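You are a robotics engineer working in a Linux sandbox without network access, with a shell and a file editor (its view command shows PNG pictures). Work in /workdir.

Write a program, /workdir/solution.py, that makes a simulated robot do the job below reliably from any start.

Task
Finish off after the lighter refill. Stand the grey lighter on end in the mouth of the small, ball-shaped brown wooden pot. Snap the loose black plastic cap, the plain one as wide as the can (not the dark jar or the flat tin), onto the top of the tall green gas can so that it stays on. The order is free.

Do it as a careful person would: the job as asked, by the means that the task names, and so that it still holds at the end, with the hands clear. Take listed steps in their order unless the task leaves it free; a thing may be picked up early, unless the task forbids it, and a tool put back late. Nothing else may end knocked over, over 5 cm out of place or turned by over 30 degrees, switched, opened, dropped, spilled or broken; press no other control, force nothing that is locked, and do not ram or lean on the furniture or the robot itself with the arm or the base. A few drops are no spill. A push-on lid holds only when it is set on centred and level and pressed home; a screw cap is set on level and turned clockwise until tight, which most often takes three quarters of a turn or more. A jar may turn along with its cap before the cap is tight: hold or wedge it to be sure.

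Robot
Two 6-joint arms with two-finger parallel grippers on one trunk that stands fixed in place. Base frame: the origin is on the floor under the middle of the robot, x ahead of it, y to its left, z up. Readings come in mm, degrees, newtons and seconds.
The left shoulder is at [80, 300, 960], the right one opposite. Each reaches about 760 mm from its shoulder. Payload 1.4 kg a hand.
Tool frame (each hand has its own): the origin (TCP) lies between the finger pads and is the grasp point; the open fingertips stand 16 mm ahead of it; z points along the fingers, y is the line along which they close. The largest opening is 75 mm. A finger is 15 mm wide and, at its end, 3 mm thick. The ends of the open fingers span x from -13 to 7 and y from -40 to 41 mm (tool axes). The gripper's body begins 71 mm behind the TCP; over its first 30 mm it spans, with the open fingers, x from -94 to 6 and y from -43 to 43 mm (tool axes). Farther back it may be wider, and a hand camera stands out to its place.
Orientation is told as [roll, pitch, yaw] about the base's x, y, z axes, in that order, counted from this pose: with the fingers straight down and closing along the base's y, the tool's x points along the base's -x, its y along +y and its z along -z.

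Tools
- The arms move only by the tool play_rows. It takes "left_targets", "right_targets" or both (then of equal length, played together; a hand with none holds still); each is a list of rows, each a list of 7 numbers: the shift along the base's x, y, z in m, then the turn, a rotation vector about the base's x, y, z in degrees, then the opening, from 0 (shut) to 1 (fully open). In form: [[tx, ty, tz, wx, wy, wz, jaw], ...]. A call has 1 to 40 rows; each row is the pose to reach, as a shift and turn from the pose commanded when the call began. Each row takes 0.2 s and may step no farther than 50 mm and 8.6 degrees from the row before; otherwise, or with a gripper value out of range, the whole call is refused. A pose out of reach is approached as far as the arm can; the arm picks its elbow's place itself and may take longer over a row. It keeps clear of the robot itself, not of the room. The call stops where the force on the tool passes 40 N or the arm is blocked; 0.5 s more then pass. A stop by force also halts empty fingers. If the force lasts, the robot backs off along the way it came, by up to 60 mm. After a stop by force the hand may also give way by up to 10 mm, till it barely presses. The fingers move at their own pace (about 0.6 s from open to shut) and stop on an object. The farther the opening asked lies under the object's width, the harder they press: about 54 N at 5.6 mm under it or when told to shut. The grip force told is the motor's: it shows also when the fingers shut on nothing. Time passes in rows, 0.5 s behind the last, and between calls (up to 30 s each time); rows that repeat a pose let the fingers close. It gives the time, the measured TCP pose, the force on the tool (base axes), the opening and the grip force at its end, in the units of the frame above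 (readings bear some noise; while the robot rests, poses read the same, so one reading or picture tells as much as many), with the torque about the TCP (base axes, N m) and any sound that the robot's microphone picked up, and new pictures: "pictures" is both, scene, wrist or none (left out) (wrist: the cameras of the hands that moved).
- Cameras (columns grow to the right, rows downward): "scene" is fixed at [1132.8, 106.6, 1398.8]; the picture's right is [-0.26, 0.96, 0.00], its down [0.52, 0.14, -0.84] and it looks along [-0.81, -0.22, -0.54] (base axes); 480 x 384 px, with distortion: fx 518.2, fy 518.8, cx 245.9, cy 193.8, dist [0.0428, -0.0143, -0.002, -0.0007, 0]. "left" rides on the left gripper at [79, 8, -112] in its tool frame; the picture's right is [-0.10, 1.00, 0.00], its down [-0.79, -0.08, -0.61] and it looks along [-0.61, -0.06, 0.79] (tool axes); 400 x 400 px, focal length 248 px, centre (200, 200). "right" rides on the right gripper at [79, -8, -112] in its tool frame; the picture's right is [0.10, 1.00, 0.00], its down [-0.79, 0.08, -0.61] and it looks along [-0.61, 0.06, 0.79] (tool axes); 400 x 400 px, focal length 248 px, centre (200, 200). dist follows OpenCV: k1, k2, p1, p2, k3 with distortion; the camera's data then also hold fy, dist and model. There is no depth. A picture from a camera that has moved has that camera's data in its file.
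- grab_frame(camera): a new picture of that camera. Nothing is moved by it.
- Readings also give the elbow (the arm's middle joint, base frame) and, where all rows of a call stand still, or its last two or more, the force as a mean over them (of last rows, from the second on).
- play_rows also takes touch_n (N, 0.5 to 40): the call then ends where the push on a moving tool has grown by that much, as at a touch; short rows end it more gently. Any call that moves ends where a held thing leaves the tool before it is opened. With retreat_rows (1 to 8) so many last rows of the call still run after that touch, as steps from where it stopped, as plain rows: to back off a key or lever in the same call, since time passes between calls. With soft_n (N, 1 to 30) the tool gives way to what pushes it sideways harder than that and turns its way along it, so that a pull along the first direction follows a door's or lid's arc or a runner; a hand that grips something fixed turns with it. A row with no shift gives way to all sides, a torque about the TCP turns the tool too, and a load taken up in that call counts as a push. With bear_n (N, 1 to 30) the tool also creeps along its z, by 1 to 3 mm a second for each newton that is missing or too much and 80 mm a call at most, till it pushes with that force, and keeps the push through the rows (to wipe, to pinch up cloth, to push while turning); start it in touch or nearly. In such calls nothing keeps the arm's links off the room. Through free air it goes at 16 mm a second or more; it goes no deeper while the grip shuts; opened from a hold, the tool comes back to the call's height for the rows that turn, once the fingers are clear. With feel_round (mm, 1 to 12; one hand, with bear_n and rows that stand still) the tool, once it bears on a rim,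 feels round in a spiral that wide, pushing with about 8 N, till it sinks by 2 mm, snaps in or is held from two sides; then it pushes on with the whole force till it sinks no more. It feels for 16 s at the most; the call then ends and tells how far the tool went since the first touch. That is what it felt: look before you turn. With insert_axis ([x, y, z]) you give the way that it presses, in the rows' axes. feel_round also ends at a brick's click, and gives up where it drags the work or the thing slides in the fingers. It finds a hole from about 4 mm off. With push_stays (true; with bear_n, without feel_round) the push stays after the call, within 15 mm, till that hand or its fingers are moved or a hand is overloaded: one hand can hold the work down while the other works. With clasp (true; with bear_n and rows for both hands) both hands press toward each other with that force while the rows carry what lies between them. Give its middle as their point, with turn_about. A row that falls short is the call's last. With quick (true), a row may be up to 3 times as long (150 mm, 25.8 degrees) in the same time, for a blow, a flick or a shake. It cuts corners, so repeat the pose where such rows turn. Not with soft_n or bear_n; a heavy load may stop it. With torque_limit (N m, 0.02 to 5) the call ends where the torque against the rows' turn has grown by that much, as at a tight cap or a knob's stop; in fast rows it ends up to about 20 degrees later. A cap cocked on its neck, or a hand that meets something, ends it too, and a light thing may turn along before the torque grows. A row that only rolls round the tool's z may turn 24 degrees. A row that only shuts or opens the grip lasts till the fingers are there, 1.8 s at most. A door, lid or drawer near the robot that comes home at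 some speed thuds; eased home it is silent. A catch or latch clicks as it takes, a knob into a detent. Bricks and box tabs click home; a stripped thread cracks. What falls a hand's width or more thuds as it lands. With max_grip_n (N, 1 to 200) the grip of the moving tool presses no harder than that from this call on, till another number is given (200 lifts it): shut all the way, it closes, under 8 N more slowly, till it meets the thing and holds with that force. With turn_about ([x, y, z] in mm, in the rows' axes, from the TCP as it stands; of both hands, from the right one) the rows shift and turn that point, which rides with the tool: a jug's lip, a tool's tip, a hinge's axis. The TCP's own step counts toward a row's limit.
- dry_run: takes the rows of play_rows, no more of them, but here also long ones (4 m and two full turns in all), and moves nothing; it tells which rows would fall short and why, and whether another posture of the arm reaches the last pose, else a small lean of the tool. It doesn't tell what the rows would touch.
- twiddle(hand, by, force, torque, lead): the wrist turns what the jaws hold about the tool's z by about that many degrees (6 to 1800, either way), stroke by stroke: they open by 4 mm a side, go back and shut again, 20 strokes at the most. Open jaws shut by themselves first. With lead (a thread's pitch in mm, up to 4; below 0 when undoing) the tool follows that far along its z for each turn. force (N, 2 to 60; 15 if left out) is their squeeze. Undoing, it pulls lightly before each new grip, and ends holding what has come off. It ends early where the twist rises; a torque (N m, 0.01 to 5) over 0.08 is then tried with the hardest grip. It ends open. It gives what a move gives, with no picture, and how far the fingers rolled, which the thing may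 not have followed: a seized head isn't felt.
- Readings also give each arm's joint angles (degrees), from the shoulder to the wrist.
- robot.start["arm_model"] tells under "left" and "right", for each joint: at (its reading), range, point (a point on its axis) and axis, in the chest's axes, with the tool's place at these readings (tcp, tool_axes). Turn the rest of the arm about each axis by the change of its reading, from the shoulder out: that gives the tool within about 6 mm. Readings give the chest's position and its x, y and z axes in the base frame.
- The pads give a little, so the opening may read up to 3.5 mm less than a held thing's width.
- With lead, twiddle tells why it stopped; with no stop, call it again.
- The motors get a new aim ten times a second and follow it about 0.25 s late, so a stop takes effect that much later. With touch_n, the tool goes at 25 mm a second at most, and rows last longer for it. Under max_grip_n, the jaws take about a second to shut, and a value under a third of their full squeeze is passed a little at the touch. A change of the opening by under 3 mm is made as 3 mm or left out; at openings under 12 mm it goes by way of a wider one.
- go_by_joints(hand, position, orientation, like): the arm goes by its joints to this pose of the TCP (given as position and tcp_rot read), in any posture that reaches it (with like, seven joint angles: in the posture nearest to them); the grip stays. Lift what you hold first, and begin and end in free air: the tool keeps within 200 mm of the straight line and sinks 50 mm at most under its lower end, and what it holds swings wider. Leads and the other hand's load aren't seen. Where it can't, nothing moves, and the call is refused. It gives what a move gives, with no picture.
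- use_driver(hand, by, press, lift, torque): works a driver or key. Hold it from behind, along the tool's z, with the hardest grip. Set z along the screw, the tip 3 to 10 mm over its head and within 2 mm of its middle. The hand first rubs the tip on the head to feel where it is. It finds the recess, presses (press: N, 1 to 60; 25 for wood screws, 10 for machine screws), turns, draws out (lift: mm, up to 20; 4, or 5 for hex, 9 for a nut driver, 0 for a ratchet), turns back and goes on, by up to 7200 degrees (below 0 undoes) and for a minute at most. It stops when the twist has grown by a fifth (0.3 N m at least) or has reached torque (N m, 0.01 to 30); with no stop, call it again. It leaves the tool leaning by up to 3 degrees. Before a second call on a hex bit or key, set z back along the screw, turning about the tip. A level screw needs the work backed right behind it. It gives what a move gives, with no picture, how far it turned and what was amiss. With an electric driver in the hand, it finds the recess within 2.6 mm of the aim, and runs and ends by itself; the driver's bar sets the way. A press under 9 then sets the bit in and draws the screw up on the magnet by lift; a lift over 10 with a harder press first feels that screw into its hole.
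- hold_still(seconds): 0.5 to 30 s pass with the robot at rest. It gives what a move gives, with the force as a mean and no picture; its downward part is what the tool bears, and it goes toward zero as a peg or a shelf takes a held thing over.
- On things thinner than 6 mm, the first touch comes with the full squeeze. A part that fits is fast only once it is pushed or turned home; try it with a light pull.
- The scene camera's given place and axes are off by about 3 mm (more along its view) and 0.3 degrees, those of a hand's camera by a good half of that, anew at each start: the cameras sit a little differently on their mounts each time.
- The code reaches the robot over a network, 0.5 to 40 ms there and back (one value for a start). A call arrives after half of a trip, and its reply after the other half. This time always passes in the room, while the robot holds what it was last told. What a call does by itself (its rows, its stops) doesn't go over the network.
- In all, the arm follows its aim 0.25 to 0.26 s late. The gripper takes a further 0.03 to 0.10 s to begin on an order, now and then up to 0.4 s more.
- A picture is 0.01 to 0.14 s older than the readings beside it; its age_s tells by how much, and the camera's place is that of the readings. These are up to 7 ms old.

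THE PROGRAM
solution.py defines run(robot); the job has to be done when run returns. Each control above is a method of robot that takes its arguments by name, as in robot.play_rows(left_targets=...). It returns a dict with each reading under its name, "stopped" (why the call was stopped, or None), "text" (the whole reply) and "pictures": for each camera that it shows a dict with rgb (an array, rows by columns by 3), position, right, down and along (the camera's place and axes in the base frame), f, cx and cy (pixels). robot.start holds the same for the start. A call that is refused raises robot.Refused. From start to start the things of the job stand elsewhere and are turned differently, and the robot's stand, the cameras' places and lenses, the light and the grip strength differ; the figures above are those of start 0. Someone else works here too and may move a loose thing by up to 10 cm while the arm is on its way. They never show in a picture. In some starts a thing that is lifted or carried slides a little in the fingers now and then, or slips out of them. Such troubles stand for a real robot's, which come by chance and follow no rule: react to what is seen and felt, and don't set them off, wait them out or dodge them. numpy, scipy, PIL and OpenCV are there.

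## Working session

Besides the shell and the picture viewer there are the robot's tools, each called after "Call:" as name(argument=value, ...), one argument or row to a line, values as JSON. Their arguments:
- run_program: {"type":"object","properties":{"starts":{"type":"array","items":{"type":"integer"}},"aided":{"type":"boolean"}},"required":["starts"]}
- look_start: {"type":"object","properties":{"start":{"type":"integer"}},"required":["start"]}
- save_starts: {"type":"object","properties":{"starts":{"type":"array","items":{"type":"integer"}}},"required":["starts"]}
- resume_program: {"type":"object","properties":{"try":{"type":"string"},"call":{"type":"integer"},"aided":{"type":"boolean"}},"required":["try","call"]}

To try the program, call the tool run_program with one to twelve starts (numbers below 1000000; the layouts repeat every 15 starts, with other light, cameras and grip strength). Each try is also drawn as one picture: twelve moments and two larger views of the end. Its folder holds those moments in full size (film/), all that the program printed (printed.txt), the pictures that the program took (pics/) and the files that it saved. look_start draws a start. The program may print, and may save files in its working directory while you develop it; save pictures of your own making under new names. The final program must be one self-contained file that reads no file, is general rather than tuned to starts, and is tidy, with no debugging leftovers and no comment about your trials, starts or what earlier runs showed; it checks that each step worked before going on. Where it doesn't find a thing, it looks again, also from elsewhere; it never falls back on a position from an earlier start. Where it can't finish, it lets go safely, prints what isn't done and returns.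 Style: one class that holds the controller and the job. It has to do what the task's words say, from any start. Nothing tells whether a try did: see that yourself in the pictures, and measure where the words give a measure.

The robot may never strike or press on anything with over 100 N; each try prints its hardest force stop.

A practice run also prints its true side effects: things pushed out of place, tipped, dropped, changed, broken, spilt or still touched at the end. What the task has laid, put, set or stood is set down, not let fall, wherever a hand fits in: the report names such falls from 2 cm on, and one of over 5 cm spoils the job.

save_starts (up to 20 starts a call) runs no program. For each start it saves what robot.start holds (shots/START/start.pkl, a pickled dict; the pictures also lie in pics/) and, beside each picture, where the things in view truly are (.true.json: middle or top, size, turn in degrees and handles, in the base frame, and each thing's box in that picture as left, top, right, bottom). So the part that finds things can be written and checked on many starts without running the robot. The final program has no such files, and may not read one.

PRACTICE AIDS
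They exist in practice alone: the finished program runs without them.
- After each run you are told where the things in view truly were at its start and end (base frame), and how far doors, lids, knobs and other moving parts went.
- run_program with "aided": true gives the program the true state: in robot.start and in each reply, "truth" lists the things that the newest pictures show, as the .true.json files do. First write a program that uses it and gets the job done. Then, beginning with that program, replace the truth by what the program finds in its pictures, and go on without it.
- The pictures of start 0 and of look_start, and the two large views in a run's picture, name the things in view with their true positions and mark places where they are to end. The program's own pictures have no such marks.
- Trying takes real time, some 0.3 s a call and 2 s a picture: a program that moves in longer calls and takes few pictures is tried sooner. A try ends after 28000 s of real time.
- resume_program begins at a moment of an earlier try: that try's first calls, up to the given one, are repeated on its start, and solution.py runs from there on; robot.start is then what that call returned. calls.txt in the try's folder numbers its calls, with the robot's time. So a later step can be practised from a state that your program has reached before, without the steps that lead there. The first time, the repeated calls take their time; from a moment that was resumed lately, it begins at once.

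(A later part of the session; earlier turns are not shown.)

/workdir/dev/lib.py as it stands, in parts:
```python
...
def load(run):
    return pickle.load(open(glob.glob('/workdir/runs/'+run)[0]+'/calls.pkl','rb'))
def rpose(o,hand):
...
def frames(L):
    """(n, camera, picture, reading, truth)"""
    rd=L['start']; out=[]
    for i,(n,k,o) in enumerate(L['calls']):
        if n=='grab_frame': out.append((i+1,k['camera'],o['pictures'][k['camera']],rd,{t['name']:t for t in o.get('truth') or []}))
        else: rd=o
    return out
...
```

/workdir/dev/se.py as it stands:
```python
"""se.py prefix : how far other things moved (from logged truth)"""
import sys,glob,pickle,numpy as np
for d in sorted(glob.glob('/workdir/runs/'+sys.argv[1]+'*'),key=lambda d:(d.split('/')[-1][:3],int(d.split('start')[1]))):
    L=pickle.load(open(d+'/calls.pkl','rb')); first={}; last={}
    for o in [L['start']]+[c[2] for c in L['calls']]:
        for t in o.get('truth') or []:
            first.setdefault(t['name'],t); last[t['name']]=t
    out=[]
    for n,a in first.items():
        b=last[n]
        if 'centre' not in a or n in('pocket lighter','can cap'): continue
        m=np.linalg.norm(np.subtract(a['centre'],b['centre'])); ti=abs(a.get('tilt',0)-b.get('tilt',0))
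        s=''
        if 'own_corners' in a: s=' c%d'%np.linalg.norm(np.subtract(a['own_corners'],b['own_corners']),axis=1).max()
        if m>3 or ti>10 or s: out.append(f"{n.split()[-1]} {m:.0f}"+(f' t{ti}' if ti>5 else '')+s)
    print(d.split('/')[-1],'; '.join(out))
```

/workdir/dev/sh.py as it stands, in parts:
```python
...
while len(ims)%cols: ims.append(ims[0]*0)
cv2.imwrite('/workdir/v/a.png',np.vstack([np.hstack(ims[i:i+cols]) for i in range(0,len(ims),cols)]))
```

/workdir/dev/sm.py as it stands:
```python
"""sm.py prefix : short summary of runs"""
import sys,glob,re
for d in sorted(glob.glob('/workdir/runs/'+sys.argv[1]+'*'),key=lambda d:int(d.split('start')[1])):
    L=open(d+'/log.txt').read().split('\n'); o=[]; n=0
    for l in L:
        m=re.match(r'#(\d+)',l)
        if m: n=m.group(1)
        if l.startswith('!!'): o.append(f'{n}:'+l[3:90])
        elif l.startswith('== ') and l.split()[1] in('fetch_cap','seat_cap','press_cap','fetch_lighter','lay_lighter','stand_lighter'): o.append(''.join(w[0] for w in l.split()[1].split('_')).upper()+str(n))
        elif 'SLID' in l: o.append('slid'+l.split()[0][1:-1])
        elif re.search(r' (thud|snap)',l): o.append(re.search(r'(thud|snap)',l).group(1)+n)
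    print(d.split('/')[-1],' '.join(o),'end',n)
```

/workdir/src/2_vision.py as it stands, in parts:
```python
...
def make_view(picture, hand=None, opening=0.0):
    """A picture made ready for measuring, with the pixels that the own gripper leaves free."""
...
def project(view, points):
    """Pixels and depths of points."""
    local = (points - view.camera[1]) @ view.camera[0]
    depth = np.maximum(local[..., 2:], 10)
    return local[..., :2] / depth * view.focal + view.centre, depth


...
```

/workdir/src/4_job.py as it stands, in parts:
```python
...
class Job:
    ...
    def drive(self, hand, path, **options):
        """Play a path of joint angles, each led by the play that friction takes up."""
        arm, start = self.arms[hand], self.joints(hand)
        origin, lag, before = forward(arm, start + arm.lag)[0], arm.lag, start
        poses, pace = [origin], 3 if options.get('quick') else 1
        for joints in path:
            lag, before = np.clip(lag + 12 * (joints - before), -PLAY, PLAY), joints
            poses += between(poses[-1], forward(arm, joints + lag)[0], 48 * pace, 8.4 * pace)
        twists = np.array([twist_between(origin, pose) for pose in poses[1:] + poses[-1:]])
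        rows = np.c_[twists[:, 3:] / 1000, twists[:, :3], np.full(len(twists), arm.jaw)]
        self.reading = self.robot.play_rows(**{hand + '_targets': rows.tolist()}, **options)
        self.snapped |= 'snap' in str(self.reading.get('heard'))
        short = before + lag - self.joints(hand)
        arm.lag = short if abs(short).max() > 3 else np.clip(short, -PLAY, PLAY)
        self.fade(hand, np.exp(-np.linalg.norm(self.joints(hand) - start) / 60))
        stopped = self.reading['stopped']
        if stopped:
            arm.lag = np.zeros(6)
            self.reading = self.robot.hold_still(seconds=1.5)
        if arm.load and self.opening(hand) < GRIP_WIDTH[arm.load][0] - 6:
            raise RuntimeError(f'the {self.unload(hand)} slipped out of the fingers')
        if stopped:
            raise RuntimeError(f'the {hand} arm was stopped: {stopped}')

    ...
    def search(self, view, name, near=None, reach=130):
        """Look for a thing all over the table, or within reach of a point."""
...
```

Call:
run_program(
  starts=[734512,91283,456787,120001,999998,310445,58213,642094,877350,203967,515156,47109],
)

```text
start 734512: the program ran to its end; ended at 154 s after 91 calls; force stops 0; side effects: none; picture: runs/029_start734512/film.png
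truly, at the start (base frame, mm): pocket lighter middle [478.0, 45.0, 768.0], turned -85.0 degrees; small wooden pot middle [647.0, -277.0, 784.0], turned -46.0 degrees; butane can middle [499.0, 113.0, 857.0], turned -75.0 degrees; square file middle [433.0, 267.0, 763.0], turned -65.0 degrees; mechanical pencil middle [499.0, 219.0, 764.0], turned -48.0 degrees; steel micro spatula middle [465.0, 155.0, 762.0], turned 6.0 degrees; stubby screwdriver middle [562.0, 221.0, 770.0], turned 14.0 degrees; ballpoint pen middle [566.0, 215.0, 765.0], turned -94.0 degrees; clipper lever middle [604.0, 291.0, 767.0], turned to -0.0 degrees (shut 0.0, open 360.0); nail clipper middle [605.0, 293.0, 765.0], turned -109.0 degrees; thick filling nozzle middle [450.0, 78.0, 767.0], turned 0.0 degrees; brass spacer middle [618.0, 331.0, 764.0], turned 16.0 degrees; chewing gum pack middle [617.0, 234.0, 764.0], turned -39.0 degrees; splitter lead middle [580.0, 142.0, 764.0]; splitter lead middle [588.0, 138.0, 764.0]; splitter socket middle [552.0, 97.0, 765.0], turned 82.0 degrees
truly, at the end (base frame, mm): pocket lighter middle [647.0, -277.0, 804.0], turned -84.0 degrees; small wooden pot middle [647.0, -277.0, 784.0], turned -46.0 degrees; butane can middle [499.0, 112.0, 857.0], turned -75.0 degrees; can cap middle [499.0, 112.0, 959.0], turned 11.0 degrees; square file middle [433.0, 267.0, 763.0], turned -65.0 degrees; mechanical pencil middle [499.0, 219.0, 764.0], turned -48.0 degrees; stubby screwdriver middle [562.0, 221.0, 770.0], turned 14.0 degrees; ballpoint pen middle [566.0, 215.0, 765.0], turned -94.0 degrees; clipper lever middle [604.0, 291.0, 767.0], turned to -0.0 degrees (shut 0.0, open 360.0); paper tissue strip middle [480.0, 29.0, 762.0], its own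 corners [[426.0, -137.0, 760.0], [521.0, -138.0, 760.0], [545.0, 195.0, 771.0], [441.0, 179.0, 763.0]], 100% lying open; splitter lead middle [580.0, 142.0, 764.0]; splitter socket middle [552.0, 97.0, 765.0], turned 82.0 degrees; nail clipper middle [605.0, 293.0, 765.0], turned -109.0 degrees; splitter lead middle [588.0, 138.0, 764.0]; chewing gum pack middle [617.0, 234.0, 764.0], turned -39.0 degrees; splitter socket middle [565.0, 95.0, 765.0], turned 88.0 degrees
truly, parts that move: clipper lever turns from 0 (shut) to 360 (open) degrees: -0 at the start, -0 to -0 on the way, -0 at the end; gas lever slides from 0 (shut) to 3 (open) mm: -0 at the start, -0 to -0 on the way, -0 at the end; spark wheel turns from 0 (shut) to 360 (open) degrees: 0 at the start, 0 to 0 on the way, 0 at the end; valve stem slides from 0 (shut) to 2 (open) mm: -0 at the start, -0 to -0 on the way, -0 at the end; torch button slides from 0 (shut) to 2 (open) mm: -0 at the start, -0 to -0 on the way, -0 at the end
t 154.2 calls 91 pics 38 cpu 22

start 91283: the program ran to its end; ended at 145 s after 90 calls; force stops 0; side effects: none; picture: runs/029_start91283/film.png
truly, at the start (base frame, mm): pocket lighter middle [478.0, 45.0, 768.0], turned -85.0 degrees; small wooden pot middle [653.0, -243.0, 784.0], turned -151.0 degrees; butane can middle [499.0, 113.0, 857.0], turned -75.0 degrees; square file middle [433.0, 267.0, 763.0], turned -65.0 degrees; mechanical pencil middle [499.0, 219.0, 764.0], turned -48.0 degrees; steel micro spatula middle [465.0, 155.0, 762.0], turned 6.0 degrees; stubby screwdriver middle [562.0, 221.0, 770.0], turned 14.0 degrees; ballpoint pen middle [566.0, 215.0, 765.0], turned -94.0 degrees; clipper lever middle [604.0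, 291.0, 767.0], turned to -0.0 degrees (shut 0.0, open 360.0); nail clipper middle [605.0, 293.0, 765.0], turned -109.0 degrees; brass spacer middle [618.0, 331.0, 764.0], turned 16.0 degrees; thick filling nozzle middle [450.0, 78.0, 767.0], turned 0.0 degrees; chewing gum pack middle [617.0, 234.0, 764.0], turned -39.0 degrees; splitter lead middle [580.0, 142.0, 764.0]; splitter lead middle [588.0, 138.0, 764.0]; splitter socket middle [552.0, 97.0, 765.0], turned 82.0 degrees
truly, at the end (base frame, mm): pocket lighter middle [654.0, -242.0, 804.0], turned -77.0 degrees; small wooden pot middle [653.0, -243.0, 784.0], turned -151.0 degrees; butane can middle [500.0, 113.0, 857.0], turned -75.0 degrees; can cap middle [500.0, 113.0, 959.0], turned 13.0 degrees; mechanical pencil middle [499.0, 219.0, 764.0], turned -48.0 degrees; stubby screwdriver middle [562.0, 221.0, 770.0], turned 14.0 degrees; ballpoint pen middle [566.0, 215.0, 765.0], turned -94.0 degrees; clipper lever middle [604.0, 291.0, 767.0], turned to -0.0 degrees (shut 0.0, open 360.0); nail clipper middle [605.0, 293.0, 765.0], turned -109.0 degrees; splitter lead middle [580.0, 142.0, 764.0]; splitter socket middle [552.0, 97.0, 765.0], turned 82.0 degrees; paper tissue strip middle [481.0, 24.0, 762.0], its own corners [[434.0, -146.0, 760.0], [529.0, -142.0, 760.0], [542.0, 193.0, 770.0], [438.0, 177.0, 763.0]], 100% lying open; splitter lead middle [588.0, 138.0, 764.0]; chewing gum pack middle [617.0, 234.0, 764.0], turned -39.0 degrees; splitter socket middle [565.0, 95.0, 765.0], turned 88.0 degrees; spark wheel middle [655.0, -245.0, 843.0], turned to 0.0 degrees (shut 0.0, open 360.0)
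truly, parts that move: clipper lever turns from 0 (shut) to 360 (open) degrees: -0 at the start, -0 to -0 on the way, -0 at the end; gas lever slides from 0 (shut) to 3 (open) mm: -0 at the start, -0 to -0 on the way, -0 at the end; spark wheel turns from 0 (shut) to 360 (open) degrees: 0 at the start, 0 to 0 on the way, 0 at the end; valve stem slides from 0 (shut) to 2 (open) mm: -0 at the start, -0 to -0 on the way, -0 at the end; torch button slides from 0 (shut) to 2 (open) mm: -0 at the start, -0 to -0 on the way, -0 at the end; ring box lid turns from 0 (shut) to 100 (open) degrees: -0 at the start, -0 to -0 on the way, -0 at the end
t 145.4 calls 90 pics 38 cpu 20

start 456787: the program ran to its end; ended at 153 s after 93 calls; force stops 0; side effects: none; picture: runs/029_start456787/film.png
truly, at the start (base frame, mm): pocket lighter middle [478.0, 45.0, 768.0], turned -85.0 degrees; small wooden pot middle [647.0, -277.0, 784.0], turned -46.0 degrees; butane can middle [499.0, 113.0, 857.0], turned -75.0 degrees; square file middle [433.0, 267.0, 763.0], turned -65.0 degrees; mechanical pencil middle [499.0, 219.0, 764.0], turned -48.0 degrees; steel micro spatula middle [465.0, 155.0, 762.0], turned 6.0 degrees; stubby screwdriver middle [562.0, 221.0, 770.0], turned 14.0 degrees; ballpoint pen middle [566.0, 215.0, 765.0], turned -94.0 degrees; clipper lever middle [604.0, 291.0, 767.0], turned to -0.0 degrees (shut 0.0, open 360.0); nail clipper middle [605.0, 293.0, 765.0], turned -109.0 degrees; thick filling nozzle middle [450.0, 78.0, 767.0], turned 0.0 degrees; brass spacer middle [618.0, 331.0, 764.0], turned 16.0 degrees; chewing gum pack middle [617.0, 234.0, 764.0], turned -39.0 degrees; splitter lead middle [580.0, 142.0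, 764.0]; splitter lead middle [588.0, 138.0, 764.0]; splitter socket middle [552.0, 97.0, 765.0], turned 82.0 degrees
truly, at the end (base frame, mm): pocket lighter middle [647.0, -276.0, 804.0], turned -85.0 degrees; small wooden pot middle [647.0, -277.0, 784.0], turned -46.0 degrees; butane can middle [499.0, 112.0, 857.0], turned -75.0 degrees; can cap middle [499.0, 112.0, 959.0], turned 11.0 degrees; square file middle [433.0, 267.0, 763.0], turned -65.0 degrees; mechanical pencil middle [499.0, 219.0, 764.0], turned -48.0 degrees; stubby screwdriver middle [562.0, 221.0, 770.0], turned 14.0 degrees; ballpoint pen middle [566.0, 215.0, 765.0], turned -94.0 degrees; clipper lever middle [604.0, 291.0, 767.0], turned to -0.0 degrees (shut 0.0, open 360.0); splitter lead middle [580.0, 142.0, 764.0]; nail clipper middle [605.0, 293.0, 765.0], turned -109.0 degrees; paper tissue strip middle [480.0, 27.0, 762.0], its own corners [[428.0, -141.0, 760.0], [524.0, -141.0, 760.0], [545.0, 195.0, 771.0], [441.0, 179.0, 763.0]], 100% lying open; splitter socket middle [552.0, 97.0, 765.0], turned 82.0 degrees; splitter lead middle [588.0, 138.0, 764.0]; chewing gum pack middle [617.0, 234.0, 764.0], turned -39.0 degrees; splitter socket middle [565.0, 95.0, 765.0], turned 88.0 degrees
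truly, parts that move: clipper lever turns from 0 (shut) to 360 (open) degrees: -0 at the start, -0 to -0 on the way, -0 at the end; gas lever slides from 0 (shut) to 3 (open) mm: -0 at the start, -0 to -0 on the way, -0 at the end; spark wheel turns from 0 (shut) to 360 (open) degrees: 0 at the start, 0 to 0 on the way, 0 at the end; valve stem slides from 0 (shut) to 2 (open) mm: -0 at the start, -0 to -0 on the way, -0 at the end; torch button slides from 0 (shut) to 2 (open) mm: -0 at the start, -0 to -0 on the way, -0 at the end
t 153.3 calls 93 pics 39 cpu 20

start 120001: the program ran to its end; ended at 154 s after 93 calls; force stops 0; side effects: none; picture: runs/029_start120001/film.png
truly, at the start (base frame, mm): pocket lighter middle [478.0, 45.0, 768.0], turned -85.0 degrees; small wooden pot middle [586.0, -285.0, 784.0], turned -130.0 degrees; butane can middle [499.0, 113.0, 857.0], turned -75.0 degrees; square file middle [433.0, 267.0, 763.0], turned -65.0 degrees; mechanical pencil middle [499.0, 219.0, 764.0], turned -48.0 degrees; steel micro spatula middle [465.0, 155.0, 762.0], turned 6.0 degrees; stubby screwdriver middle [562.0, 221.0, 770.0], turned 14.0 degrees; ballpoint pen middle [566.0, 215.0, 765.0], turned -94.0 degrees; clipper lever middle [604.0, 291.0, 767.0], turned to -0.0 degrees (shut 0.0, open 360.0); nail clipper middle [605.0, 293.0, 765.0], turned -109.0 degrees; brass spacer middle [618.0, 331.0, 764.0], turned 16.0 degrees; thick filling nozzle middle [450.0, 78.0, 767.0], turned 0.0 degrees; chewing gum pack middle [617.0, 234.0, 764.0], turned -39.0 degrees; splitter lead middle [580.0, 142.0, 764.0]; splitter lead middle [588.0, 138.0, 764.0]; splitter socket middle [552.0, 97.0, 765.0], turned 82.0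 degrees
truly, at the end (base frame, mm): pocket lighter middle [587.0, -284.0, 804.0], turned -80.0 degrees; small wooden pot middle [586.0, -285.0, 784.0], turned -130.0 degrees; butane can middle [499.0, 113.0, 857.0], turned -75.0 degrees; can cap middle [499.0, 113.0, 959.0], turned 10.0 degrees; square file middle [433.0, 267.0, 763.0], turned -65.0 degrees; mechanical pencil middle [499.0, 219.0, 764.0], turned -48.0 degrees; spark wheel middle [587.0, -286.0, 843.0], turned to 0.0 degrees (shut 0.0, open 360.0); stubby screwdriver middle [562.0, 221.0, 770.0], turned 14.0 degrees; ballpoint pen middle [566.0, 215.0, 765.0], turned -94.0 degrees; clipper lever middle [604.0, 291.0, 767.0], turned to -0.0 degrees (shut 0.0, open 360.0); splitter lead middle [580.0, 142.0, 764.0]; nail clipper middle [605.0, 293.0, 765.0], turned -109.0 degrees; splitter socket middle [552.0, 97.0, 765.0], turned 82.0 degrees; paper tissue strip middle [480.0, 26.0, 761.0], its own corners [[427.0, -143.0, 760.0], [522.0, -143.0, 760.0], [545.0, 195.0, 771.0], [441.0, 179.0, 763.0]], 100% lying open; splitter lead middle [588.0, 138.0, 764.0]; chewing gum pack middle [617.0, 234.0, 764.0], turned -39.0 degrees
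truly, parts that move: clipper lever turns from 0 (shut) to 360 (open) degrees: -0 at the start, -0 to -0 on the way, -0 at the end; gas lever slides from 0 (shut) to 3 (open) mm: -0 at the start, -0 to -0 on the way, -0 at the end; spark wheel turns from 0 (shut) to 360 (open) degrees: 0 at the start, 0 to 0 on the way, 0 at the end; valve stem slides from 0 (shut) to 2 (open) mm: -0 at the start, -0 to -0 on the way, -0 at the end; torch button slides from 0 (shut) to 2 (open) mm: -0 at the start, -0 to -0 on the way, -0 at the end
t 153.7 calls 93 pics 39 cpu 22

start 999998: the program ran to its end; ended at 150 s after 94 calls; force stops 0; side effects: none; picture: runs/029_start999998/film.png
truly, at the start (base frame, mm): pocket lighter middle [478.0, 45.0, 768.0], turned -85.0 degrees; small wooden pot middle [653.0, -243.0, 784.0], turned -151.0 degrees; butane can middle [499.0, 113.0, 857.0], turned -75.0 degrees; square file middle [433.0, 267.0, 763.0], turned -65.0 degrees; mechanical pencil middle [499.0, 219.0, 764.0], turned -48.0 degrees; steel micro spatula middle [465.0, 155.0, 762.0], turned 6.0 degrees; stubby screwdriver middle [562.0, 221.0, 770.0], turned 14.0 degrees; ballpoint pen middle [566.0, 215.0, 765.0], turned -94.0 degrees; clipper lever middle [604.0, 291.0, 767.0], turned to -0.0 degrees (shut 0.0, open 360.0); nail clipper middle [605.0, 293.0, 765.0], turned -109.0 degrees; brass spacer middle [618.0, 331.0, 764.0], turned 16.0 degrees; thick filling nozzle middle [450.0, 78.0, 767.0], turned 0.0 degrees; chewing gum pack middle [617.0, 234.0, 764.0], turned -39.0 degrees; splitter lead middle [580.0, 142.0, 764.0]; splitter lead middle [588.0, 138.0, 764.0]; splitter socket middle [552.0, 97.0, 765.0], turned 82.0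 degrees
truly, at the end (base frame, mm): pocket lighter middle [652.0, -243.0, 804.0], turned -78.0 degrees; small wooden pot middle [653.0, -243.0, 784.0], turned -151.0 degrees; butane can middle [498.0, 114.0, 857.0], turned -76.0 degrees; can cap middle [498.0, 114.0, 959.0], turned 14.0 degrees; square file middle [433.0, 267.0, 763.0], turned -65.0 degrees; mechanical pencil middle [499.0, 219.0, 764.0], turned -48.0 degrees; stubby screwdriver middle [562.0, 221.0, 770.0], turned 14.0 degrees; ballpoint pen middle [566.0, 215.0, 765.0], turned -94.0 degrees; paper tissue strip middle [480.0, 26.0, 761.0], its own corners [[427.0, -143.0, 760.0], [522.0, -143.0, 760.0], [546.0, 195.0, 771.0], [441.0, 180.0, 763.0]], 100% lying open; clipper lever middle [604.0, 291.0, 767.0], turned to -0.0 degrees (shut 0.0, open 360.0); splitter socket middle [552.0, 97.0, 765.0], turned 82.0 degrees; splitter lead middle [580.0, 142.0, 764.0]; nail clipper middle [605.0, 293.0, 765.0], turned -109.0 degrees; splitter lead middle [588.0, 138.0, 764.0]; splitter socket middle [565.0, 95.0, 765.0], turned 88.0 degrees; chewing gum pack middle [617.0, 234.0, 764.0], turned -39.0 degrees
truly, parts that move: clipper lever turns from 0 (shut) to 360 (open) degrees: -0 at the start, -0 to -0 on the way, -0 at the end; valve stem slides from 0 (shut) to 2 (open) mm: -0 at the start, -0 to -0 on the way, -0 at the end; gas lever slides from 0 (shut) to 3 (open) mm: -0 at the start, -0 to -0 on the way, -0 at the end; spark wheel turns from 0 (shut) to 360 (open) degrees: 0 at the start, 0 to 0 on the way, 0 at the end; torch button slides from 0 (shut) to 2 (open) mm: -0 at the start, -0 to -0 on the way, -0 at the end
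t 150.1 calls 94 pics 40 cpu 23

start 310445: the program ran to its end; ended at 157 s after 102 calls; force stops 0; side effects: none; picture: runs/029_start310445/film.png
truly, at the start (base frame, mm): pocket lighter middle [478.0, 45.0, 768.0], turned -85.0 degrees; small wooden pot middle [723.0, -156.0, 784.0], turned -59.0 degrees; butane can middle [499.0, 113.0, 857.0], turned -75.0 degrees; square file middle [433.0, 267.0, 763.0], turned -65.0 degrees; mechanical pencil middle [499.0, 219.0, 764.0], turned -48.0 degrees; steel micro spatula middle [465.0, 155.0, 762.0], turned 6.0 degrees; stubby screwdriver middle [562.0, 221.0, 770.0], turned 14.0 degrees; ballpoint pen middle [566.0, 215.0, 765.0], turned -94.0 degrees; clipper lever middle [604.0, 291.0, 767.0], turned to -0.0 degrees (shut 0.0, open 360.0); nail clipper middle [605.0, 293.0, 765.0], turned -109.0 degrees; brass spacer middle [618.0, 331.0, 764.0], turned 16.0 degrees; thick filling nozzle middle [450.0, 78.0, 767.0], turned 0.0 degrees; chewing gum pack middle [617.0, 234.0, 764.0], turned -39.0 degrees; splitter lead middle [580.0, 142.0, 764.0]; splitter lead middle [588.0, 138.0, 764.0]; splitter socket middle [552.0, 97.0, 765.0], turned 82.0 degrees
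truly, at the end (base frame, mm): pocket lighter middle [723.0, -156.0, 805.0], turned -74.0 degrees; small wooden pot middle [723.0, -156.0, 784.0], turned -59.0 degrees; butane can middle [499.0, 113.0, 857.0], turned -75.0 degrees; square file middle [433.0, 267.0, 763.0], turned -65.0 degrees; can cap middle [499.0, 113.0, 959.0], turned 12.0 degrees; mechanical pencil middle [499.0, 219.0, 764.0], turned -48.0 degrees; stubby screwdriver middle [562.0, 221.0, 770.0], turned 14.0 degrees; ballpoint pen middle [566.0, 215.0, 765.0], turned -94.0 degrees; clipper lever middle [604.0, 291.0, 767.0], turned to -0.0 degrees (shut 0.0, open 360.0); nail clipper middle [605.0, 293.0, 765.0], turned -109.0 degrees; splitter lead middle [580.0, 142.0, 764.0]; splitter socket middle [552.0, 97.0, 765.0], turned 82.0 degrees; paper tissue strip middle [480.0, 26.0, 761.0], its own corners [[427.0, -143.0, 760.0], [523.0, -143.0, 760.0], [545.0, 195.0, 771.0], [441.0, 179.0, 763.0]], 100% lying open; splitter lead middle [588.0, 138.0, 764.0]; chewing gum pack middle [617.0, 234.0, 764.0], turned -39.0 degrees; splitter socket middle [565.0, 95.0, 765.0], turned 88.0 degrees
truly, parts that move: clipper lever turns from 0 (shut) to 360 (open) degrees: -0 at the start, -0 to -0 on the way, -0 at the end; valve stem slides from 0 (shut) to 2 (open) mm: -0 at the start, -0 to -0 on the way, -0 at the end; gas lever slides from 0 (shut) to 3 (open) mm: -0 at the start, -0 to -0 on the way, -0 at the end; torch button slides from 0 (shut) to 2 (open) mm: -0 at the start, -0 to -0 on the way, -0 at the end
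t 156.9 calls 102 pics 44 cpu 24

start 58213: the program ran to its end; ended at 154 s after 97 calls; force stops 0; side effects: none; picture: runs/029_start58213/film.png
truly, at the start (base frame, mm): pocket lighter middle [528.0, 95.0, 768.0], turned -85.0 degrees; small wooden pot middle [636.0, -224.0, 784.0], turned 173.0 degrees; butane can middle [549.0, 163.0, 857.0], turned -75.0 degrees; square file middle [483.0, 317.0, 763.0], turned -65.0 degrees; steel micro spatula middle [515.0, 205.0, 762.0], turned 6.0 degrees; mechanical pencil middle [549.0, 269.0, 764.0], turned -48.0 degrees; stubby screwdriver middle [612.0, 271.0, 770.0], turned 14.0 degrees; thick filling nozzle middle [500.0, 128.0, 767.0], turned 0.0 degrees; ballpoint pen middle [616.0, 265.0, 765.0], turned -94.0 degrees; splitter lead middle [630.0, 192.0, 764.0]; clipper lever middle [654.0, 341.0, 767.0], turned to -0.0 degrees (shut 0.0, open 360.0); paper tissue strip middle [530.0, 76.0, 761.0], its own corners [[477.0, -93.0, 760.0], [573.0, -93.0, 760.0], [595.0, 245.0, 771.0], [491.0, 229.0, 763.0]], 100% lying open; splitter socket middle [602.0, 147.0, 765.0], turned 82.0 degrees; nail clipper middle [655.0, 343.0, 765.0], turned -109.0 degrees; splitter lead middle [638.0, 188.0, 764.0]; chewing gum pack middle [667.0, 284.0, 764.0], turned -39.0 degrees
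truly, at the end (base frame, mm): pocket lighter middle [637.0, -224.0, 804.0], turned -79.0 degrees; small wooden pot middle [636.0, -224.0, 784.0], turned 173.0 degrees; butane can middle [549.0, 163.0, 857.0], turned -75.0 degrees; can cap middle [549.0, 163.0, 959.0], turned 13.0 degrees; square file middle [483.0, 317.0, 763.0], turned -65.0 degrees; steel micro spatula middle [515.0, 205.0, 762.0], turned 6.0 degrees; mechanical pencil middle [549.0, 269.0, 764.0], turned -48.0 degrees; stubby screwdriver middle [612.0, 271.0, 770.0], turned 14.0 degrees; paper tissue strip middle [530.0, 76.0, 761.0], its own corners [[477.0, -93.0, 760.0], [573.0, -93.0, 760.0], [595.0, 245.0, 771.0], [491.0, 229.0, 763.0]], 100% lying open; ballpoint pen middle [616.0, 265.0, 765.0], turned -94.0 degrees; push pin middle [538.0, 53.0, 765.0], turned 76.0 degrees; splitter socket middle [602.0, 147.0, 765.0], turned 82.0 degrees; splitter lead middle [630.0, 192.0, 764.0]; splitter socket middle [615.0, 145.0, 765.0], turned 88.0 degrees; splitter lead middle [638.0, 188.0, 764.0]; thin gold ring middle [633.0, 168.0, 762.0], turned 19.0 degrees
truly, parts that move: clipper lever turns from 0 (shut) to 360 (open) degrees: -0 at the start, -0 to -0 on the way, -0 at the end; gas lever slides from 0 (shut) to 3 (open) mm: -0 at the start, -0 to -0 on the way, -0 at the end; spark wheel turns from 0 (shut) to 360 (open) degrees: 0 at the start, 0 to 0 on the way, 0 at the end; torch button slides from 0 (shut) to 2 (open) mm: -0 at the start, -0 to -0 on the way, -0 at the end; upper ear cup turns from 0 (shut) to 60 (open) degrees: -0 at the start, -0 to -0 on the way, -0 at the end; valve stem slides from 0 (shut) to 2 (open) mm: -0 at the start, -0 to -0 on the way, -0 at the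 end
t 154.2 calls 97 pics 41 cpu 21

start 642094: the program ran to its end; ended at 167 s after 101 calls; force stops 0; side effects: none; picture: runs/029_start642094/film.png
truly, at the start (base frame, mm): pocket lighter middle [478.0, 45.0, 768.0], turned -85.0 degrees; small wooden pot middle [501.0, -195.0, 784.0], turned -97.0 degrees; butane can middle [499.0, 113.0, 857.0], turned -75.0 degrees; square file middle [433.0, 267.0, 763.0], turned -65.0 degrees; mechanical pencil middle [499.0, 219.0, 764.0], turned -48.0 degrees; steel micro spatula middle [465.0, 155.0, 762.0], turned 6.0 degrees; stubby screwdriver middle [562.0, 221.0, 770.0], turned 14.0 degrees; ballpoint pen middle [566.0, 215.0, 765.0], turned -94.0 degrees; clipper lever middle [604.0, 291.0, 767.0], turned to -0.0 degrees (shut 0.0, open 360.0); nail clipper middle [605.0, 293.0, 765.0], turned -109.0 degrees; brass spacer middle [618.0, 331.0, 764.0], turned 16.0 degrees; thick filling nozzle middle [450.0, 78.0, 767.0], turned 0.0 degrees; chewing gum pack middle [617.0, 234.0, 764.0], turned -39.0 degrees; splitter lead middle [580.0, 142.0, 764.0]; splitter lead middle [588.0, 138.0, 764.0]; splitter socket middle [552.0, 97.0, 765.0], turned 82.0 degrees
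truly, at the end (base frame, mm): pocket lighter middle [502.0, -195.0, 804.0], turned -66.0 degrees; small wooden pot middle [501.0, -195.0, 784.0], turned -97.0 degrees; butane can middle [499.0, 112.0, 857.0], turned -75.0 degrees; spark wheel middle [503.0, -197.0, 843.0], turned to 0.0 degrees (shut 0.0, open 360.0); can cap middle [499.0, 112.0, 959.0], turned 18.0 degrees; square file middle [433.0, 267.0, 763.0], turned -65.0 degrees; mechanical pencil middle [499.0, 219.0, 764.0], turned -48.0 degrees; stubby screwdriver middle [562.0, 221.0, 770.0], turned 14.0 degrees; ballpoint pen middle [566.0, 215.0, 765.0], turned -94.0 degrees; clipper lever middle [604.0, 291.0, 767.0], turned to -0.0 degrees (shut 0.0, open 360.0); splitter lead middle [580.0, 142.0, 764.0]; splitter socket middle [552.0, 97.0, 765.0], turned 82.0 degrees; paper tissue strip middle [480.0, 26.0, 761.0], its own corners [[427.0, -143.0, 760.0], [523.0, -143.0, 760.0], [546.0, 195.0, 771.0], [441.0, 179.0, 763.0]], 100% lying open; nail clipper middle [605.0, 293.0, 765.0], turned -109.0 degrees; splitter lead middle [588.0, 138.0, 764.0]; chewing gum pack middle [617.0, 234.0, 764.0], turned -39.0 degrees
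truly, parts that move: clipper lever turns from 0 (shut) to 360 (open) degrees: -0 at the start, -0 to -0 on the way, -0 at the end; valve stem slides from 0 (shut) to 2 (open) mm: -0 at the start, -0 to -0 on the way, -0 at the end; gas lever slides from 0 (shut) to 3 (open) mm: -0 at the start, -0 to -0 on the way, -0 at the end; spark wheel turns from 0 (shut) to 360 (open) degrees: 0 at the start, 0 to 0 on the way, 0 at the end; torch button slides from 0 (shut) to 2 (open) mm: -0 at the start, -0 to -0 on the way, -0 at the end
t 166.9 calls 101 pics 42 cpu 25

start 877350: the program ran to its end; ended at 157 s after 105 calls; force stops 0; side effects: none; picture: runs/029_start877350/film.png
truly, at the start (base frame, mm): pocket lighter middle [528.0, 45.0, 768.0], turned -85.0 degrees; small wooden pot middle [569.0, -249.0, 784.0], turned 132.0 degrees; butane can middle [549.0, 113.0, 857.0], turned -75.0 degrees; square file middle [483.0, 267.0, 763.0], turned -65.0 degrees; mechanical pencil middle [549.0, 219.0, 764.0], turned -48.0 degrees; steel micro spatula middle [515.0, 155.0, 762.0], turned 6.0 degrees; stubby screwdriver middle [612.0, 221.0, 770.0], turned 14.0 degrees; ballpoint pen middle [616.0, 215.0, 765.0], turned -94.0 degrees; thick filling nozzle middle [500.0, 78.0, 767.0], turned 0.0 degrees; clipper lever middle [654.0, 291.0, 767.0], turned to -0.0 degrees (shut 0.0, open 360.0); nail clipper middle [655.0, 293.0, 765.0], turned -109.0 degrees; chewing gum pack middle [667.0, 234.0, 764.0], turned -39.0 degrees; splitter lead middle [630.0, 142.0, 764.0]; splitter socket middle [602.0, 97.0, 765.0], turned 82.0 degrees; splitter lead middle [638.0, 138.0, 764.0]; thin gold ring middle [633.0, 118.0, 762.0], turned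 19.0 degrees
truly, at the end (base frame, mm): pocket lighter middle [567.0, -250.0, 804.0], turned -83.0 degrees; small wooden pot middle [569.0, -249.0, 784.0], turned 132.0 degrees; butane can middle [553.0, 112.0, 857.0], turned -88.0 degrees; square file middle [483.0, 267.0, 763.0], turned -65.0 degrees; spark wheel middle [567.0, -252.0, 843.0], turned to 0.0 degrees (shut 0.0, open 360.0); can cap middle [555.0, 112.0, 959.0], turned 6.0 degrees; mechanical pencil middle [549.0, 219.0, 764.0], turned -48.0 degrees; thick filling nozzle middle [503.0, 83.0, 767.0], turned -16.0 degrees; stubby screwdriver middle [612.0, 221.0, 770.0], turned 14.0 degrees; ballpoint pen middle [616.0, 215.0, 765.0], turned -94.0 degrees; paper tissue strip middle [528.0, 28.0, 762.0], its own corners [[475.0, -138.0, 760.0], [570.0, -138.0, 760.0], [599.0, 179.0, 768.0], [495.0, 183.0, 766.0]], 100% lying open; splitter socket middle [602.0, 97.0, 765.0], turned 82.0 degrees; clipper lever middle [654.0, 291.0, 767.0], turned to -0.0 degrees (shut 0.0, open 360.0); splitter lead middle [630.0, 142.0, 764.0]; nail clipper middle [655.0, 293.0, 765.0], turned -109.0 degrees; splitter lead middle [638.0, 138.0, 764.0]
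truly, parts that move: clipper lever turns from 0 (shut) to 360 (open) degrees: -0 at the start, -0 to -0 on the way, -0 at the end; gas lever slides from 0 (shut) to 3 (open) mm: -0 at the start, -0 to -0 on the way, -0 at the end; torch button slides from 0 (shut) to 2 (open) mm: -0 at the start, -0 to -0 on the way, -0 at the end; spark wheel turns from 0 (shut) to 360 (open) degrees: 0 at the start, 0 to 0 on the way, 0 at the end; valve stem slides from 0 (shut) to 2 (open) mm: -0 at the start, -0 to -0 on the way, -0 at the end
t 157.4 calls 105 pics 45 cpu 21

start 203967: the program ran to its end; ended at 171 s after 106 calls; force stops 0; side effects: none; picture: runs/029_start203967/film.png
truly, at the start (base frame, mm): pocket lighter middle [478.0, 45.0, 768.0], turned -85.0 degrees; small wooden pot middle [710.0, -154.0, 784.0], turned 13.0 degrees; butane can middle [499.0, 113.0, 857.0], turned -75.0 degrees; square file middle [433.0, 267.0, 763.0], turned -65.0 degrees; mechanical pencil middle [499.0, 219.0, 764.0], turned -48.0 degrees; steel micro spatula middle [465.0, 155.0, 762.0], turned 6.0 degrees; stubby screwdriver middle [562.0, 221.0, 770.0], turned 14.0 degrees; ballpoint pen middle [566.0, 215.0, 765.0], turned -94.0 degrees; clipper lever middle [604.0, 291.0, 767.0], turned to -0.0 degrees (shut 0.0, open 360.0); nail clipper middle [605.0, 293.0, 765.0], turned -109.0 degrees; brass spacer middle [618.0, 331.0, 764.0], turned 16.0 degrees; thick filling nozzle middle [450.0, 78.0, 767.0], turned 0.0 degrees; chewing gum pack middle [617.0, 234.0, 764.0], turned -39.0 degrees; splitter lead middle [580.0, 142.0, 764.0]; splitter lead middle [588.0, 138.0, 764.0]; splitter socket middle [552.0, 97.0, 765.0], turned 82.0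 degrees
truly, at the end (base frame, mm): pocket lighter middle [712.0, -153.0, 805.0], turned -66.0 degrees; small wooden pot middle [710.0, -154.0, 784.0], turned 13.0 degrees; butane can middle [499.0, 112.0, 857.0], turned -75.0 degrees; can cap middle [499.0, 112.0, 959.0], turned 12.0 degrees; square file middle [433.0, 267.0, 763.0], turned -65.0 degrees; mechanical pencil middle [499.0, 219.0, 764.0], turned -48.0 degrees; stubby screwdriver middle [562.0, 221.0, 770.0], turned 14.0 degrees; ballpoint pen middle [566.0, 215.0, 765.0], turned -94.0 degrees; clipper lever middle [604.0, 291.0, 767.0], turned to -0.0 degrees (shut 0.0, open 360.0); splitter lead middle [580.0, 142.0, 764.0]; nail clipper middle [605.0, 293.0, 765.0], turned -109.0 degrees; splitter socket middle [552.0, 97.0, 765.0], turned 82.0 degrees; paper tissue strip middle [480.0, 26.0, 761.0], its own corners [[426.0, -143.0, 760.0], [522.0, -143.0, 760.0], [545.0, 195.0, 771.0], [441.0, 179.0, 763.0]], 100% lying open; splitter lead middle [588.0, 138.0, 764.0]; chewing gum pack middle [617.0, 234.0, 764.0], turned -39.0 degrees; splitter socket middle [565.0, 95.0, 765.0], turned 88.0 degrees
truly, parts that move: clipper lever turns from 0 (shut) to 360 (open) degrees: -0 at the start, -0 to -0 on the way, -0 at the end; gas lever slides from 0 (shut) to 3 (open) mm: -0 at the start, -0 to -0 on the way, -0 at the end; valve stem slides from 0 (shut) to 2 (open) mm: -0 at the start, -0 to -0 on the way, -0 at the end; torch button slides from 0 (shut) to 2 (open) mm: -0 at the start, -0 to -0 on the way, -0 at the end
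Setback: the cap slipped out of the fingers.
t 171.1 calls 106 pics 44 cpu 23

start 515156: the program ran to its end; ended at 153 s after 99 calls; force stops 0; side effects: none; picture: runs/029_start515156/film.png
truly, at the start (base frame, mm): pocket lighter middle [478.0, 45.0, 768.0], turned -85.0 degrees; small wooden pot middle [546.0, -257.0, 784.0], turned 24.0 degrees; butane can middle [499.0, 113.0, 857.0], turned -75.0 degrees; square file middle [433.0, 267.0, 763.0], turned -65.0 degrees; mechanical pencil middle [499.0, 219.0, 764.0], turned -48.0 degrees; steel micro spatula middle [465.0, 155.0, 762.0], turned 6.0 degrees; stubby screwdriver middle [562.0, 221.0, 770.0], turned 14.0 degrees; ballpoint pen middle [566.0, 215.0, 765.0], turned -94.0 degrees; clipper lever middle [604.0, 291.0, 767.0], turned to -0.0 degrees (shut 0.0, open 360.0); nail clipper middle [605.0, 293.0, 765.0], turned -109.0 degrees; brass spacer middle [618.0, 331.0, 764.0], turned 16.0 degrees; thick filling nozzle middle [450.0, 78.0, 767.0], turned 0.0 degrees; chewing gum pack middle [617.0, 234.0, 764.0], turned -39.0 degrees; splitter lead middle [580.0, 142.0, 764.0]; splitter lead middle [588.0, 138.0, 764.0]; splitter socket middle [552.0, 97.0, 765.0], turned 82.0 degrees
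truly, at the end (base frame, mm): pocket lighter middle [548.0, -257.0, 804.0], turned -81.0 degrees; small wooden pot middle [546.0, -257.0, 784.0], turned 24.0 degrees; butane can middle [498.0, 113.0, 857.0], turned -75.0 degrees; can cap middle [498.0, 113.0, 959.0], turned 10.0 degrees; mechanical pencil middle [499.0, 219.0, 764.0], turned -48.0 degrees; stubby screwdriver middle [562.0, 221.0, 770.0], turned 14.0 degrees; ballpoint pen middle [566.0, 215.0, 765.0], turned -94.0 degrees; clipper lever middle [604.0, 291.0, 767.0], turned to -0.0 degrees (shut 0.0, open 360.0); nail clipper middle [605.0, 293.0, 765.0], turned -109.0 degrees; splitter lead middle [580.0, 142.0, 764.0]; splitter socket middle [552.0, 97.0, 765.0], turned 82.0 degrees; paper tissue strip middle [480.0, 26.0, 761.0], its own corners [[427.0, -143.0, 760.0], [523.0, -143.0, 760.0], [545.0, 195.0, 771.0], [440.0, 179.0, 763.0]], 100% lying open; chewing gum pack middle [617.0, 234.0, 764.0], turned -39.0 degrees; splitter lead middle [588.0, 138.0, 764.0]; splitter socket middle [565.0, 95.0, 765.0], turned 88.0 degrees; thin gold ring middle [583.0, 118.0, 762.0], turned 19.0 degrees
truly, parts that move: clipper lever turns from 0 (shut) to 360 (open) degrees: -0 at the start, -0 to -0 on the way, -0 at the end; gas lever slides from 0 (shut) to 3 (open) mm: -0 at the start, -0 to -0 on the way, -0 at the end; spark wheel turns from 0 (shut) to 360 (open) degrees: 0 at the start, 0 to 0 on the way, 0 at the end; torch button slides from 0 (shut) to 2 (open) mm: -0 at the start, -0 to -0 on the way, -0 at the end; valve stem slides from 0 (shut) to 2 (open) mm: -0 at the start, -0 to -0 on the way, -0 at the end
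t 153.4 calls 99 pics 41 cpu 22

start 47109: the program ran to its end; ended at 172 s after 110 calls; force stops 0; side effects: none; picture: runs/029_start47109/film.png
truly, at the start (base frame, mm): pocket lighter middle [478.0, 45.0, 768.0], turned -85.0 degrees; small wooden pot middle [572.0, -202.0, 784.0], turned -33.0 degrees; butane can middle [499.0, 113.0, 857.0], turned -75.0 degrees; square file middle [433.0, 267.0, 763.0], turned -65.0 degrees; mechanical pencil middle [499.0, 219.0, 764.0], turned -48.0 degrees; steel micro spatula middle [465.0, 155.0, 762.0], turned 6.0 degrees; stubby screwdriver middle [562.0, 221.0, 770.0], turned 14.0 degrees; ballpoint pen middle [566.0, 215.0, 765.0], turned -94.0 degrees; clipper lever middle [604.0, 291.0, 767.0], turned to -0.0 degrees (shut 0.0, open 360.0); nail clipper middle [605.0, 293.0, 765.0], turned -109.0 degrees; brass spacer middle [618.0, 331.0, 764.0], turned 16.0 degrees; thick filling nozzle middle [450.0, 78.0, 767.0], turned 0.0 degrees; chewing gum pack middle [617.0, 234.0, 764.0], turned -39.0 degrees; splitter lead middle [580.0, 142.0, 764.0]; splitter lead middle [588.0, 138.0, 764.0]; splitter socket middle [552.0, 97.0, 765.0], turned 82.0 degrees
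truly, at the end (base frame, mm): pocket lighter middle [571.0, -202.0, 804.0], turned -70.0 degrees; small wooden pot middle [572.0, -202.0, 784.0], turned -33.0 degrees; butane can middle [501.0, 117.0, 857.0], turned -72.0 degrees; can cap middle [501.0, 117.0, 959.0], turned 20.0 degrees; spark wheel middle [572.0, -204.0, 843.0], turned to 0.0 degrees (shut 0.0, open 360.0); mechanical pencil middle [499.0, 219.0, 764.0], turned -48.0 degrees; gas lever middle [574.0, -211.0, 838.0], slid to -0.0 (shut 0.0, open 3.0); stubby screwdriver middle [562.0, 221.0, 770.0], turned 14.0 degrees; ballpoint pen middle [566.0, 215.0, 765.0], turned -94.0 degrees; clipper lever middle [604.0, 291.0, 767.0], turned to -0.0 degrees (shut 0.0, open 360.0); nail clipper middle [605.0, 293.0, 765.0], turned -109.0 degrees; splitter lead middle [580.0, 142.0, 764.0]; splitter socket middle [552.0, 97.0, 765.0], turned 82.0 degrees; paper tissue strip middle [478.0, 23.0, 763.0], its own corners [[429.0, -144.0, 760.0], [524.0, -142.0, 760.0], [541.0, 182.0, 770.0], [438.0, 170.0, 774.0]], 100% lying open; splitter lead middle [588.0, 138.0, 764.0]; chewing gum pack middle [617.0, 234.0, 764.0], turned -39.0 degrees
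truly, parts that move: clipper lever turns from 0 (shut) to 360 (open) degrees: -0 at the start, -0 to -0 on the way, -0 at the end; gas lever slides from 0 (shut) to 3 (open) mm: -0 at the start, -0 to -0 on the way, -0 at the end; torch button slides from 0 (shut) to 2 (open) mm: -0 at the start, -0 to -0 on the way, -0 at the end; spark wheel turns from 0 (shut) to 360 (open) degrees: 0 at the start, 0 to 0 on the way, 0 at the end; valve stem slides from 0 (shut) to 2 (open) mm: -0 at the start, -0 to -0 on the way, -0 at the end
t 171.7 calls 110 pics 47 cpu 26
```

```bash
cd /workdir; rm -rf keep/src_029; cp -r src keep/src_029; python3 dev/sm.py 029 | cut -c1-220; python3 dev/se.py 029 | awk 'NF>1'; awk '/== fetch_cap/{f=1} f' runs/029_start203967/log.txt | cut -c1-330 | sed 's/play_rows //; s/ | miss.*//' | grep -n -B7 -A14 "slipped" | cut -d- -f2-
```

```text
029_start47109 FL0 LL17 FL24 SL39 FC59 slid75 SC74 PC92 snap105 end 109
029_start58213 FL0 LL17 FL23 SL40 FC53 slid66 SC65 slid69 PC81 snap92 end 96
029_start91283 FL0 LL19 FL25 SL38 slid41 slid43 FC50 slid63 SC62 PC76 snap85 end 89
029_start120001 FL0 LL17 FL23 SL38 slid41 FC50 slid64 SC63 PC79 snap88 end 92
029_start203967 FL0 LL21 FL28 SL41 slid44 FC55 68:Setback: the cap slipped out of the fingers. FC68 SC78 PC92 snap101 end 105
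029_start310445 FL0 LL21 FL27 SL44 slid47 FC58 slid75 SC74 PC88 snap97 end 101
029_start456787 FL0 LL17 FL24 SL39 slid42 FC53 SC66 slid69 PC79 snap88 end 92
029_start515156 FL0 LL19 FL26 slid42 SL41 FC59 SC72 slid75 PC85 snap94 end 98
029_start642094 FL0 LL19 slid23 FL26 SL41 slid45 FC57 slid70 SC69 slid73 PC85 snap96 end 100
029_start734512 FL0 LL17 FL24 SL37 slid40 FC51 slid64 SC63 PC77 snap86 end 90
029_start877350 FL0 LL17 FL23 slid41 SL40 slid44 FC56 slid69 SC68 slid71 slid75 slid77 PC91 snap100 end 104
029_start999998 FL0 LL19 FL25 SL38 slid41 FC50 SC64 slid68 PC80 snap89 end 93
   [63 left] track cap ok merit 0.95 m 0.95 sh 1.00 sur 1.8 tw [-1.2, -3.5, -0.7] at [596.2, -48.9, 778.5]
#64 t=109.1 left n=4  [593.3, -61.7, 800.5] [-2.6, -44.4, -27.5] w 75.0 F [-7.7, 5.4, 1.2]  
== settle ['left']
   [65 left] track cap ok merit 0.85 m 0.85 sh 1.00 sur 1.0 tw [-0.3, -1.2, -0.7] at [596.1, -48.7, 778.5]
#66 t=112.3 left n=3 {'max_grip_n': 8} [595.3, -63.0, 802.0] [-2.8, -44.9, -27.1] w 49.6 F [-0.1, 0.4, 0.8]  
#67 t=115.3 left n=4  [595.7, -64.0, 831.3] [-2.6, -44.9, -27.1] w 19.7 F [0.3, -0.1, -0.5] stopped in row 4 (left hand): the held thing left the tool; the commanded pose is now the measured one 
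#68 t=117.4 hold_still right n=0 {'seconds': 1.5} [343.0, -260.1, 962.9] [-0.3, -9.5, -1.4] w 75.0 F [0.4, 0.0, 0.3]  
21:!! Setback: the cap slipped out of the fingers.
== fetch_cap []
== find ['can']
== find ['cap']
   [69 scene] track can ok merit 0.82 m 0.82 sh 1.00 sur 0.7 tw [-4.0, 2.5, -5.6] at [494.3, 113.4, 869.0]
   [69 scene] track pot ok merit 0.70 m 0.73 sh 1.00 sur 0.4 tw [-3.0, 0.5, -8.1] at [706.6, -151.5, 785.0]
   [69 scene] search cap ok merit 0.89 m 0.89 sh 1.00 sur 0.2 tw [-3.0, -0.4, -2.0] at [596.8, -50.1, 778.5]
== take ['left', 'cap']
#70 t=121.9 left n=14  [564.9, -43.0, 870.4] [-1.8, -44.2, -28.0] w 0.0 F [-6.2, 5.0, 0.4]  
#71 t=123.5 left n=3 {'max_grip_n': 200} [564.1, -43.9, 870.3] [-1.5, -44.2, -28.2] w 75.0 F [2.0, -0.4, 0.7]  
   [72 left] track cap ok merit 0.98 m 0.98 sh 1.00 sur 0.5 tw [-0.5, -0.5, -0.1] at [596.7, -50.1, 778.5]
#73 t=125.6 left n=7  [585.5, -56.3, 841.9] [-2.3, -44.7, -27.3] w 75.0 F [-6.3, 5.3, 0.8]  
   [74 left] track cap ok merit 0.96 m 0.96 sh 1.00 sur 1.0 tw [0.5, 1.9, -0.1] at [596.3, -49.9, 778.5]
#75 t=127.1 left n=4  [594.4, -62.4, 803.1] [-2.6, -44.7, -27.2] w 75.0 F [-6.8, 5.6, 1.1]  
== settle ['left']
```

```bash
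cd /workdir && cat > dev/nz.py <<'E'
"""nz.py prefix... : crops round the nozzle in the first and last scene picture"""
from lib import *
ims=[]
for pre in sys.argv[1:]:
  for d in sorted(glob.glob(f'/workdir/runs/{pre}*')):
    L=pickle.load(open(d+'/calls.pkl','rb')); F=[f for f in frames(L) if f[1]=='scene']
    import re
    m=re.search(r'search can ok.* at \[([-\d.]+), ([-\d.]+)',open(d+'/log.txt').read()); can=np.round((np.array(m.groups(),float)-[499,113])/50)*50
    two=[]
    for f in (F[0],F[-1]):
        v=make_view(f[2]); c,dep=project(v,np.array([[460+can[0],45+can[1],765.]])); c=c[0]; r=75*v.focal[0]/dep[0,0]; k=60/r
        two.append(cv2.warpAffine(v.rgb,np.array([[k,0,60-c[0]*k],[0,k,60-c[1]*k]]),(120,120),flags=cv2.INTER_CUBIC))
    im=np.hstack(two+[np.zeros((120,4,3),np.uint8)]); cv2.putText(im,d.split('start')[1],(2,12),0,.4,(255,255,0)); ims.append(im)
while len(ims)%5: ims.append(ims[0]*0)
cv2.imwrite('/workdir/v/a.png',np.vstack([np.hstack(ims[i:i+5]) for i in range(0,len(ims),5)])[...,::-1])
E
cd dev && python3 nz.py 026 027 029
```

```text
(no output)
```

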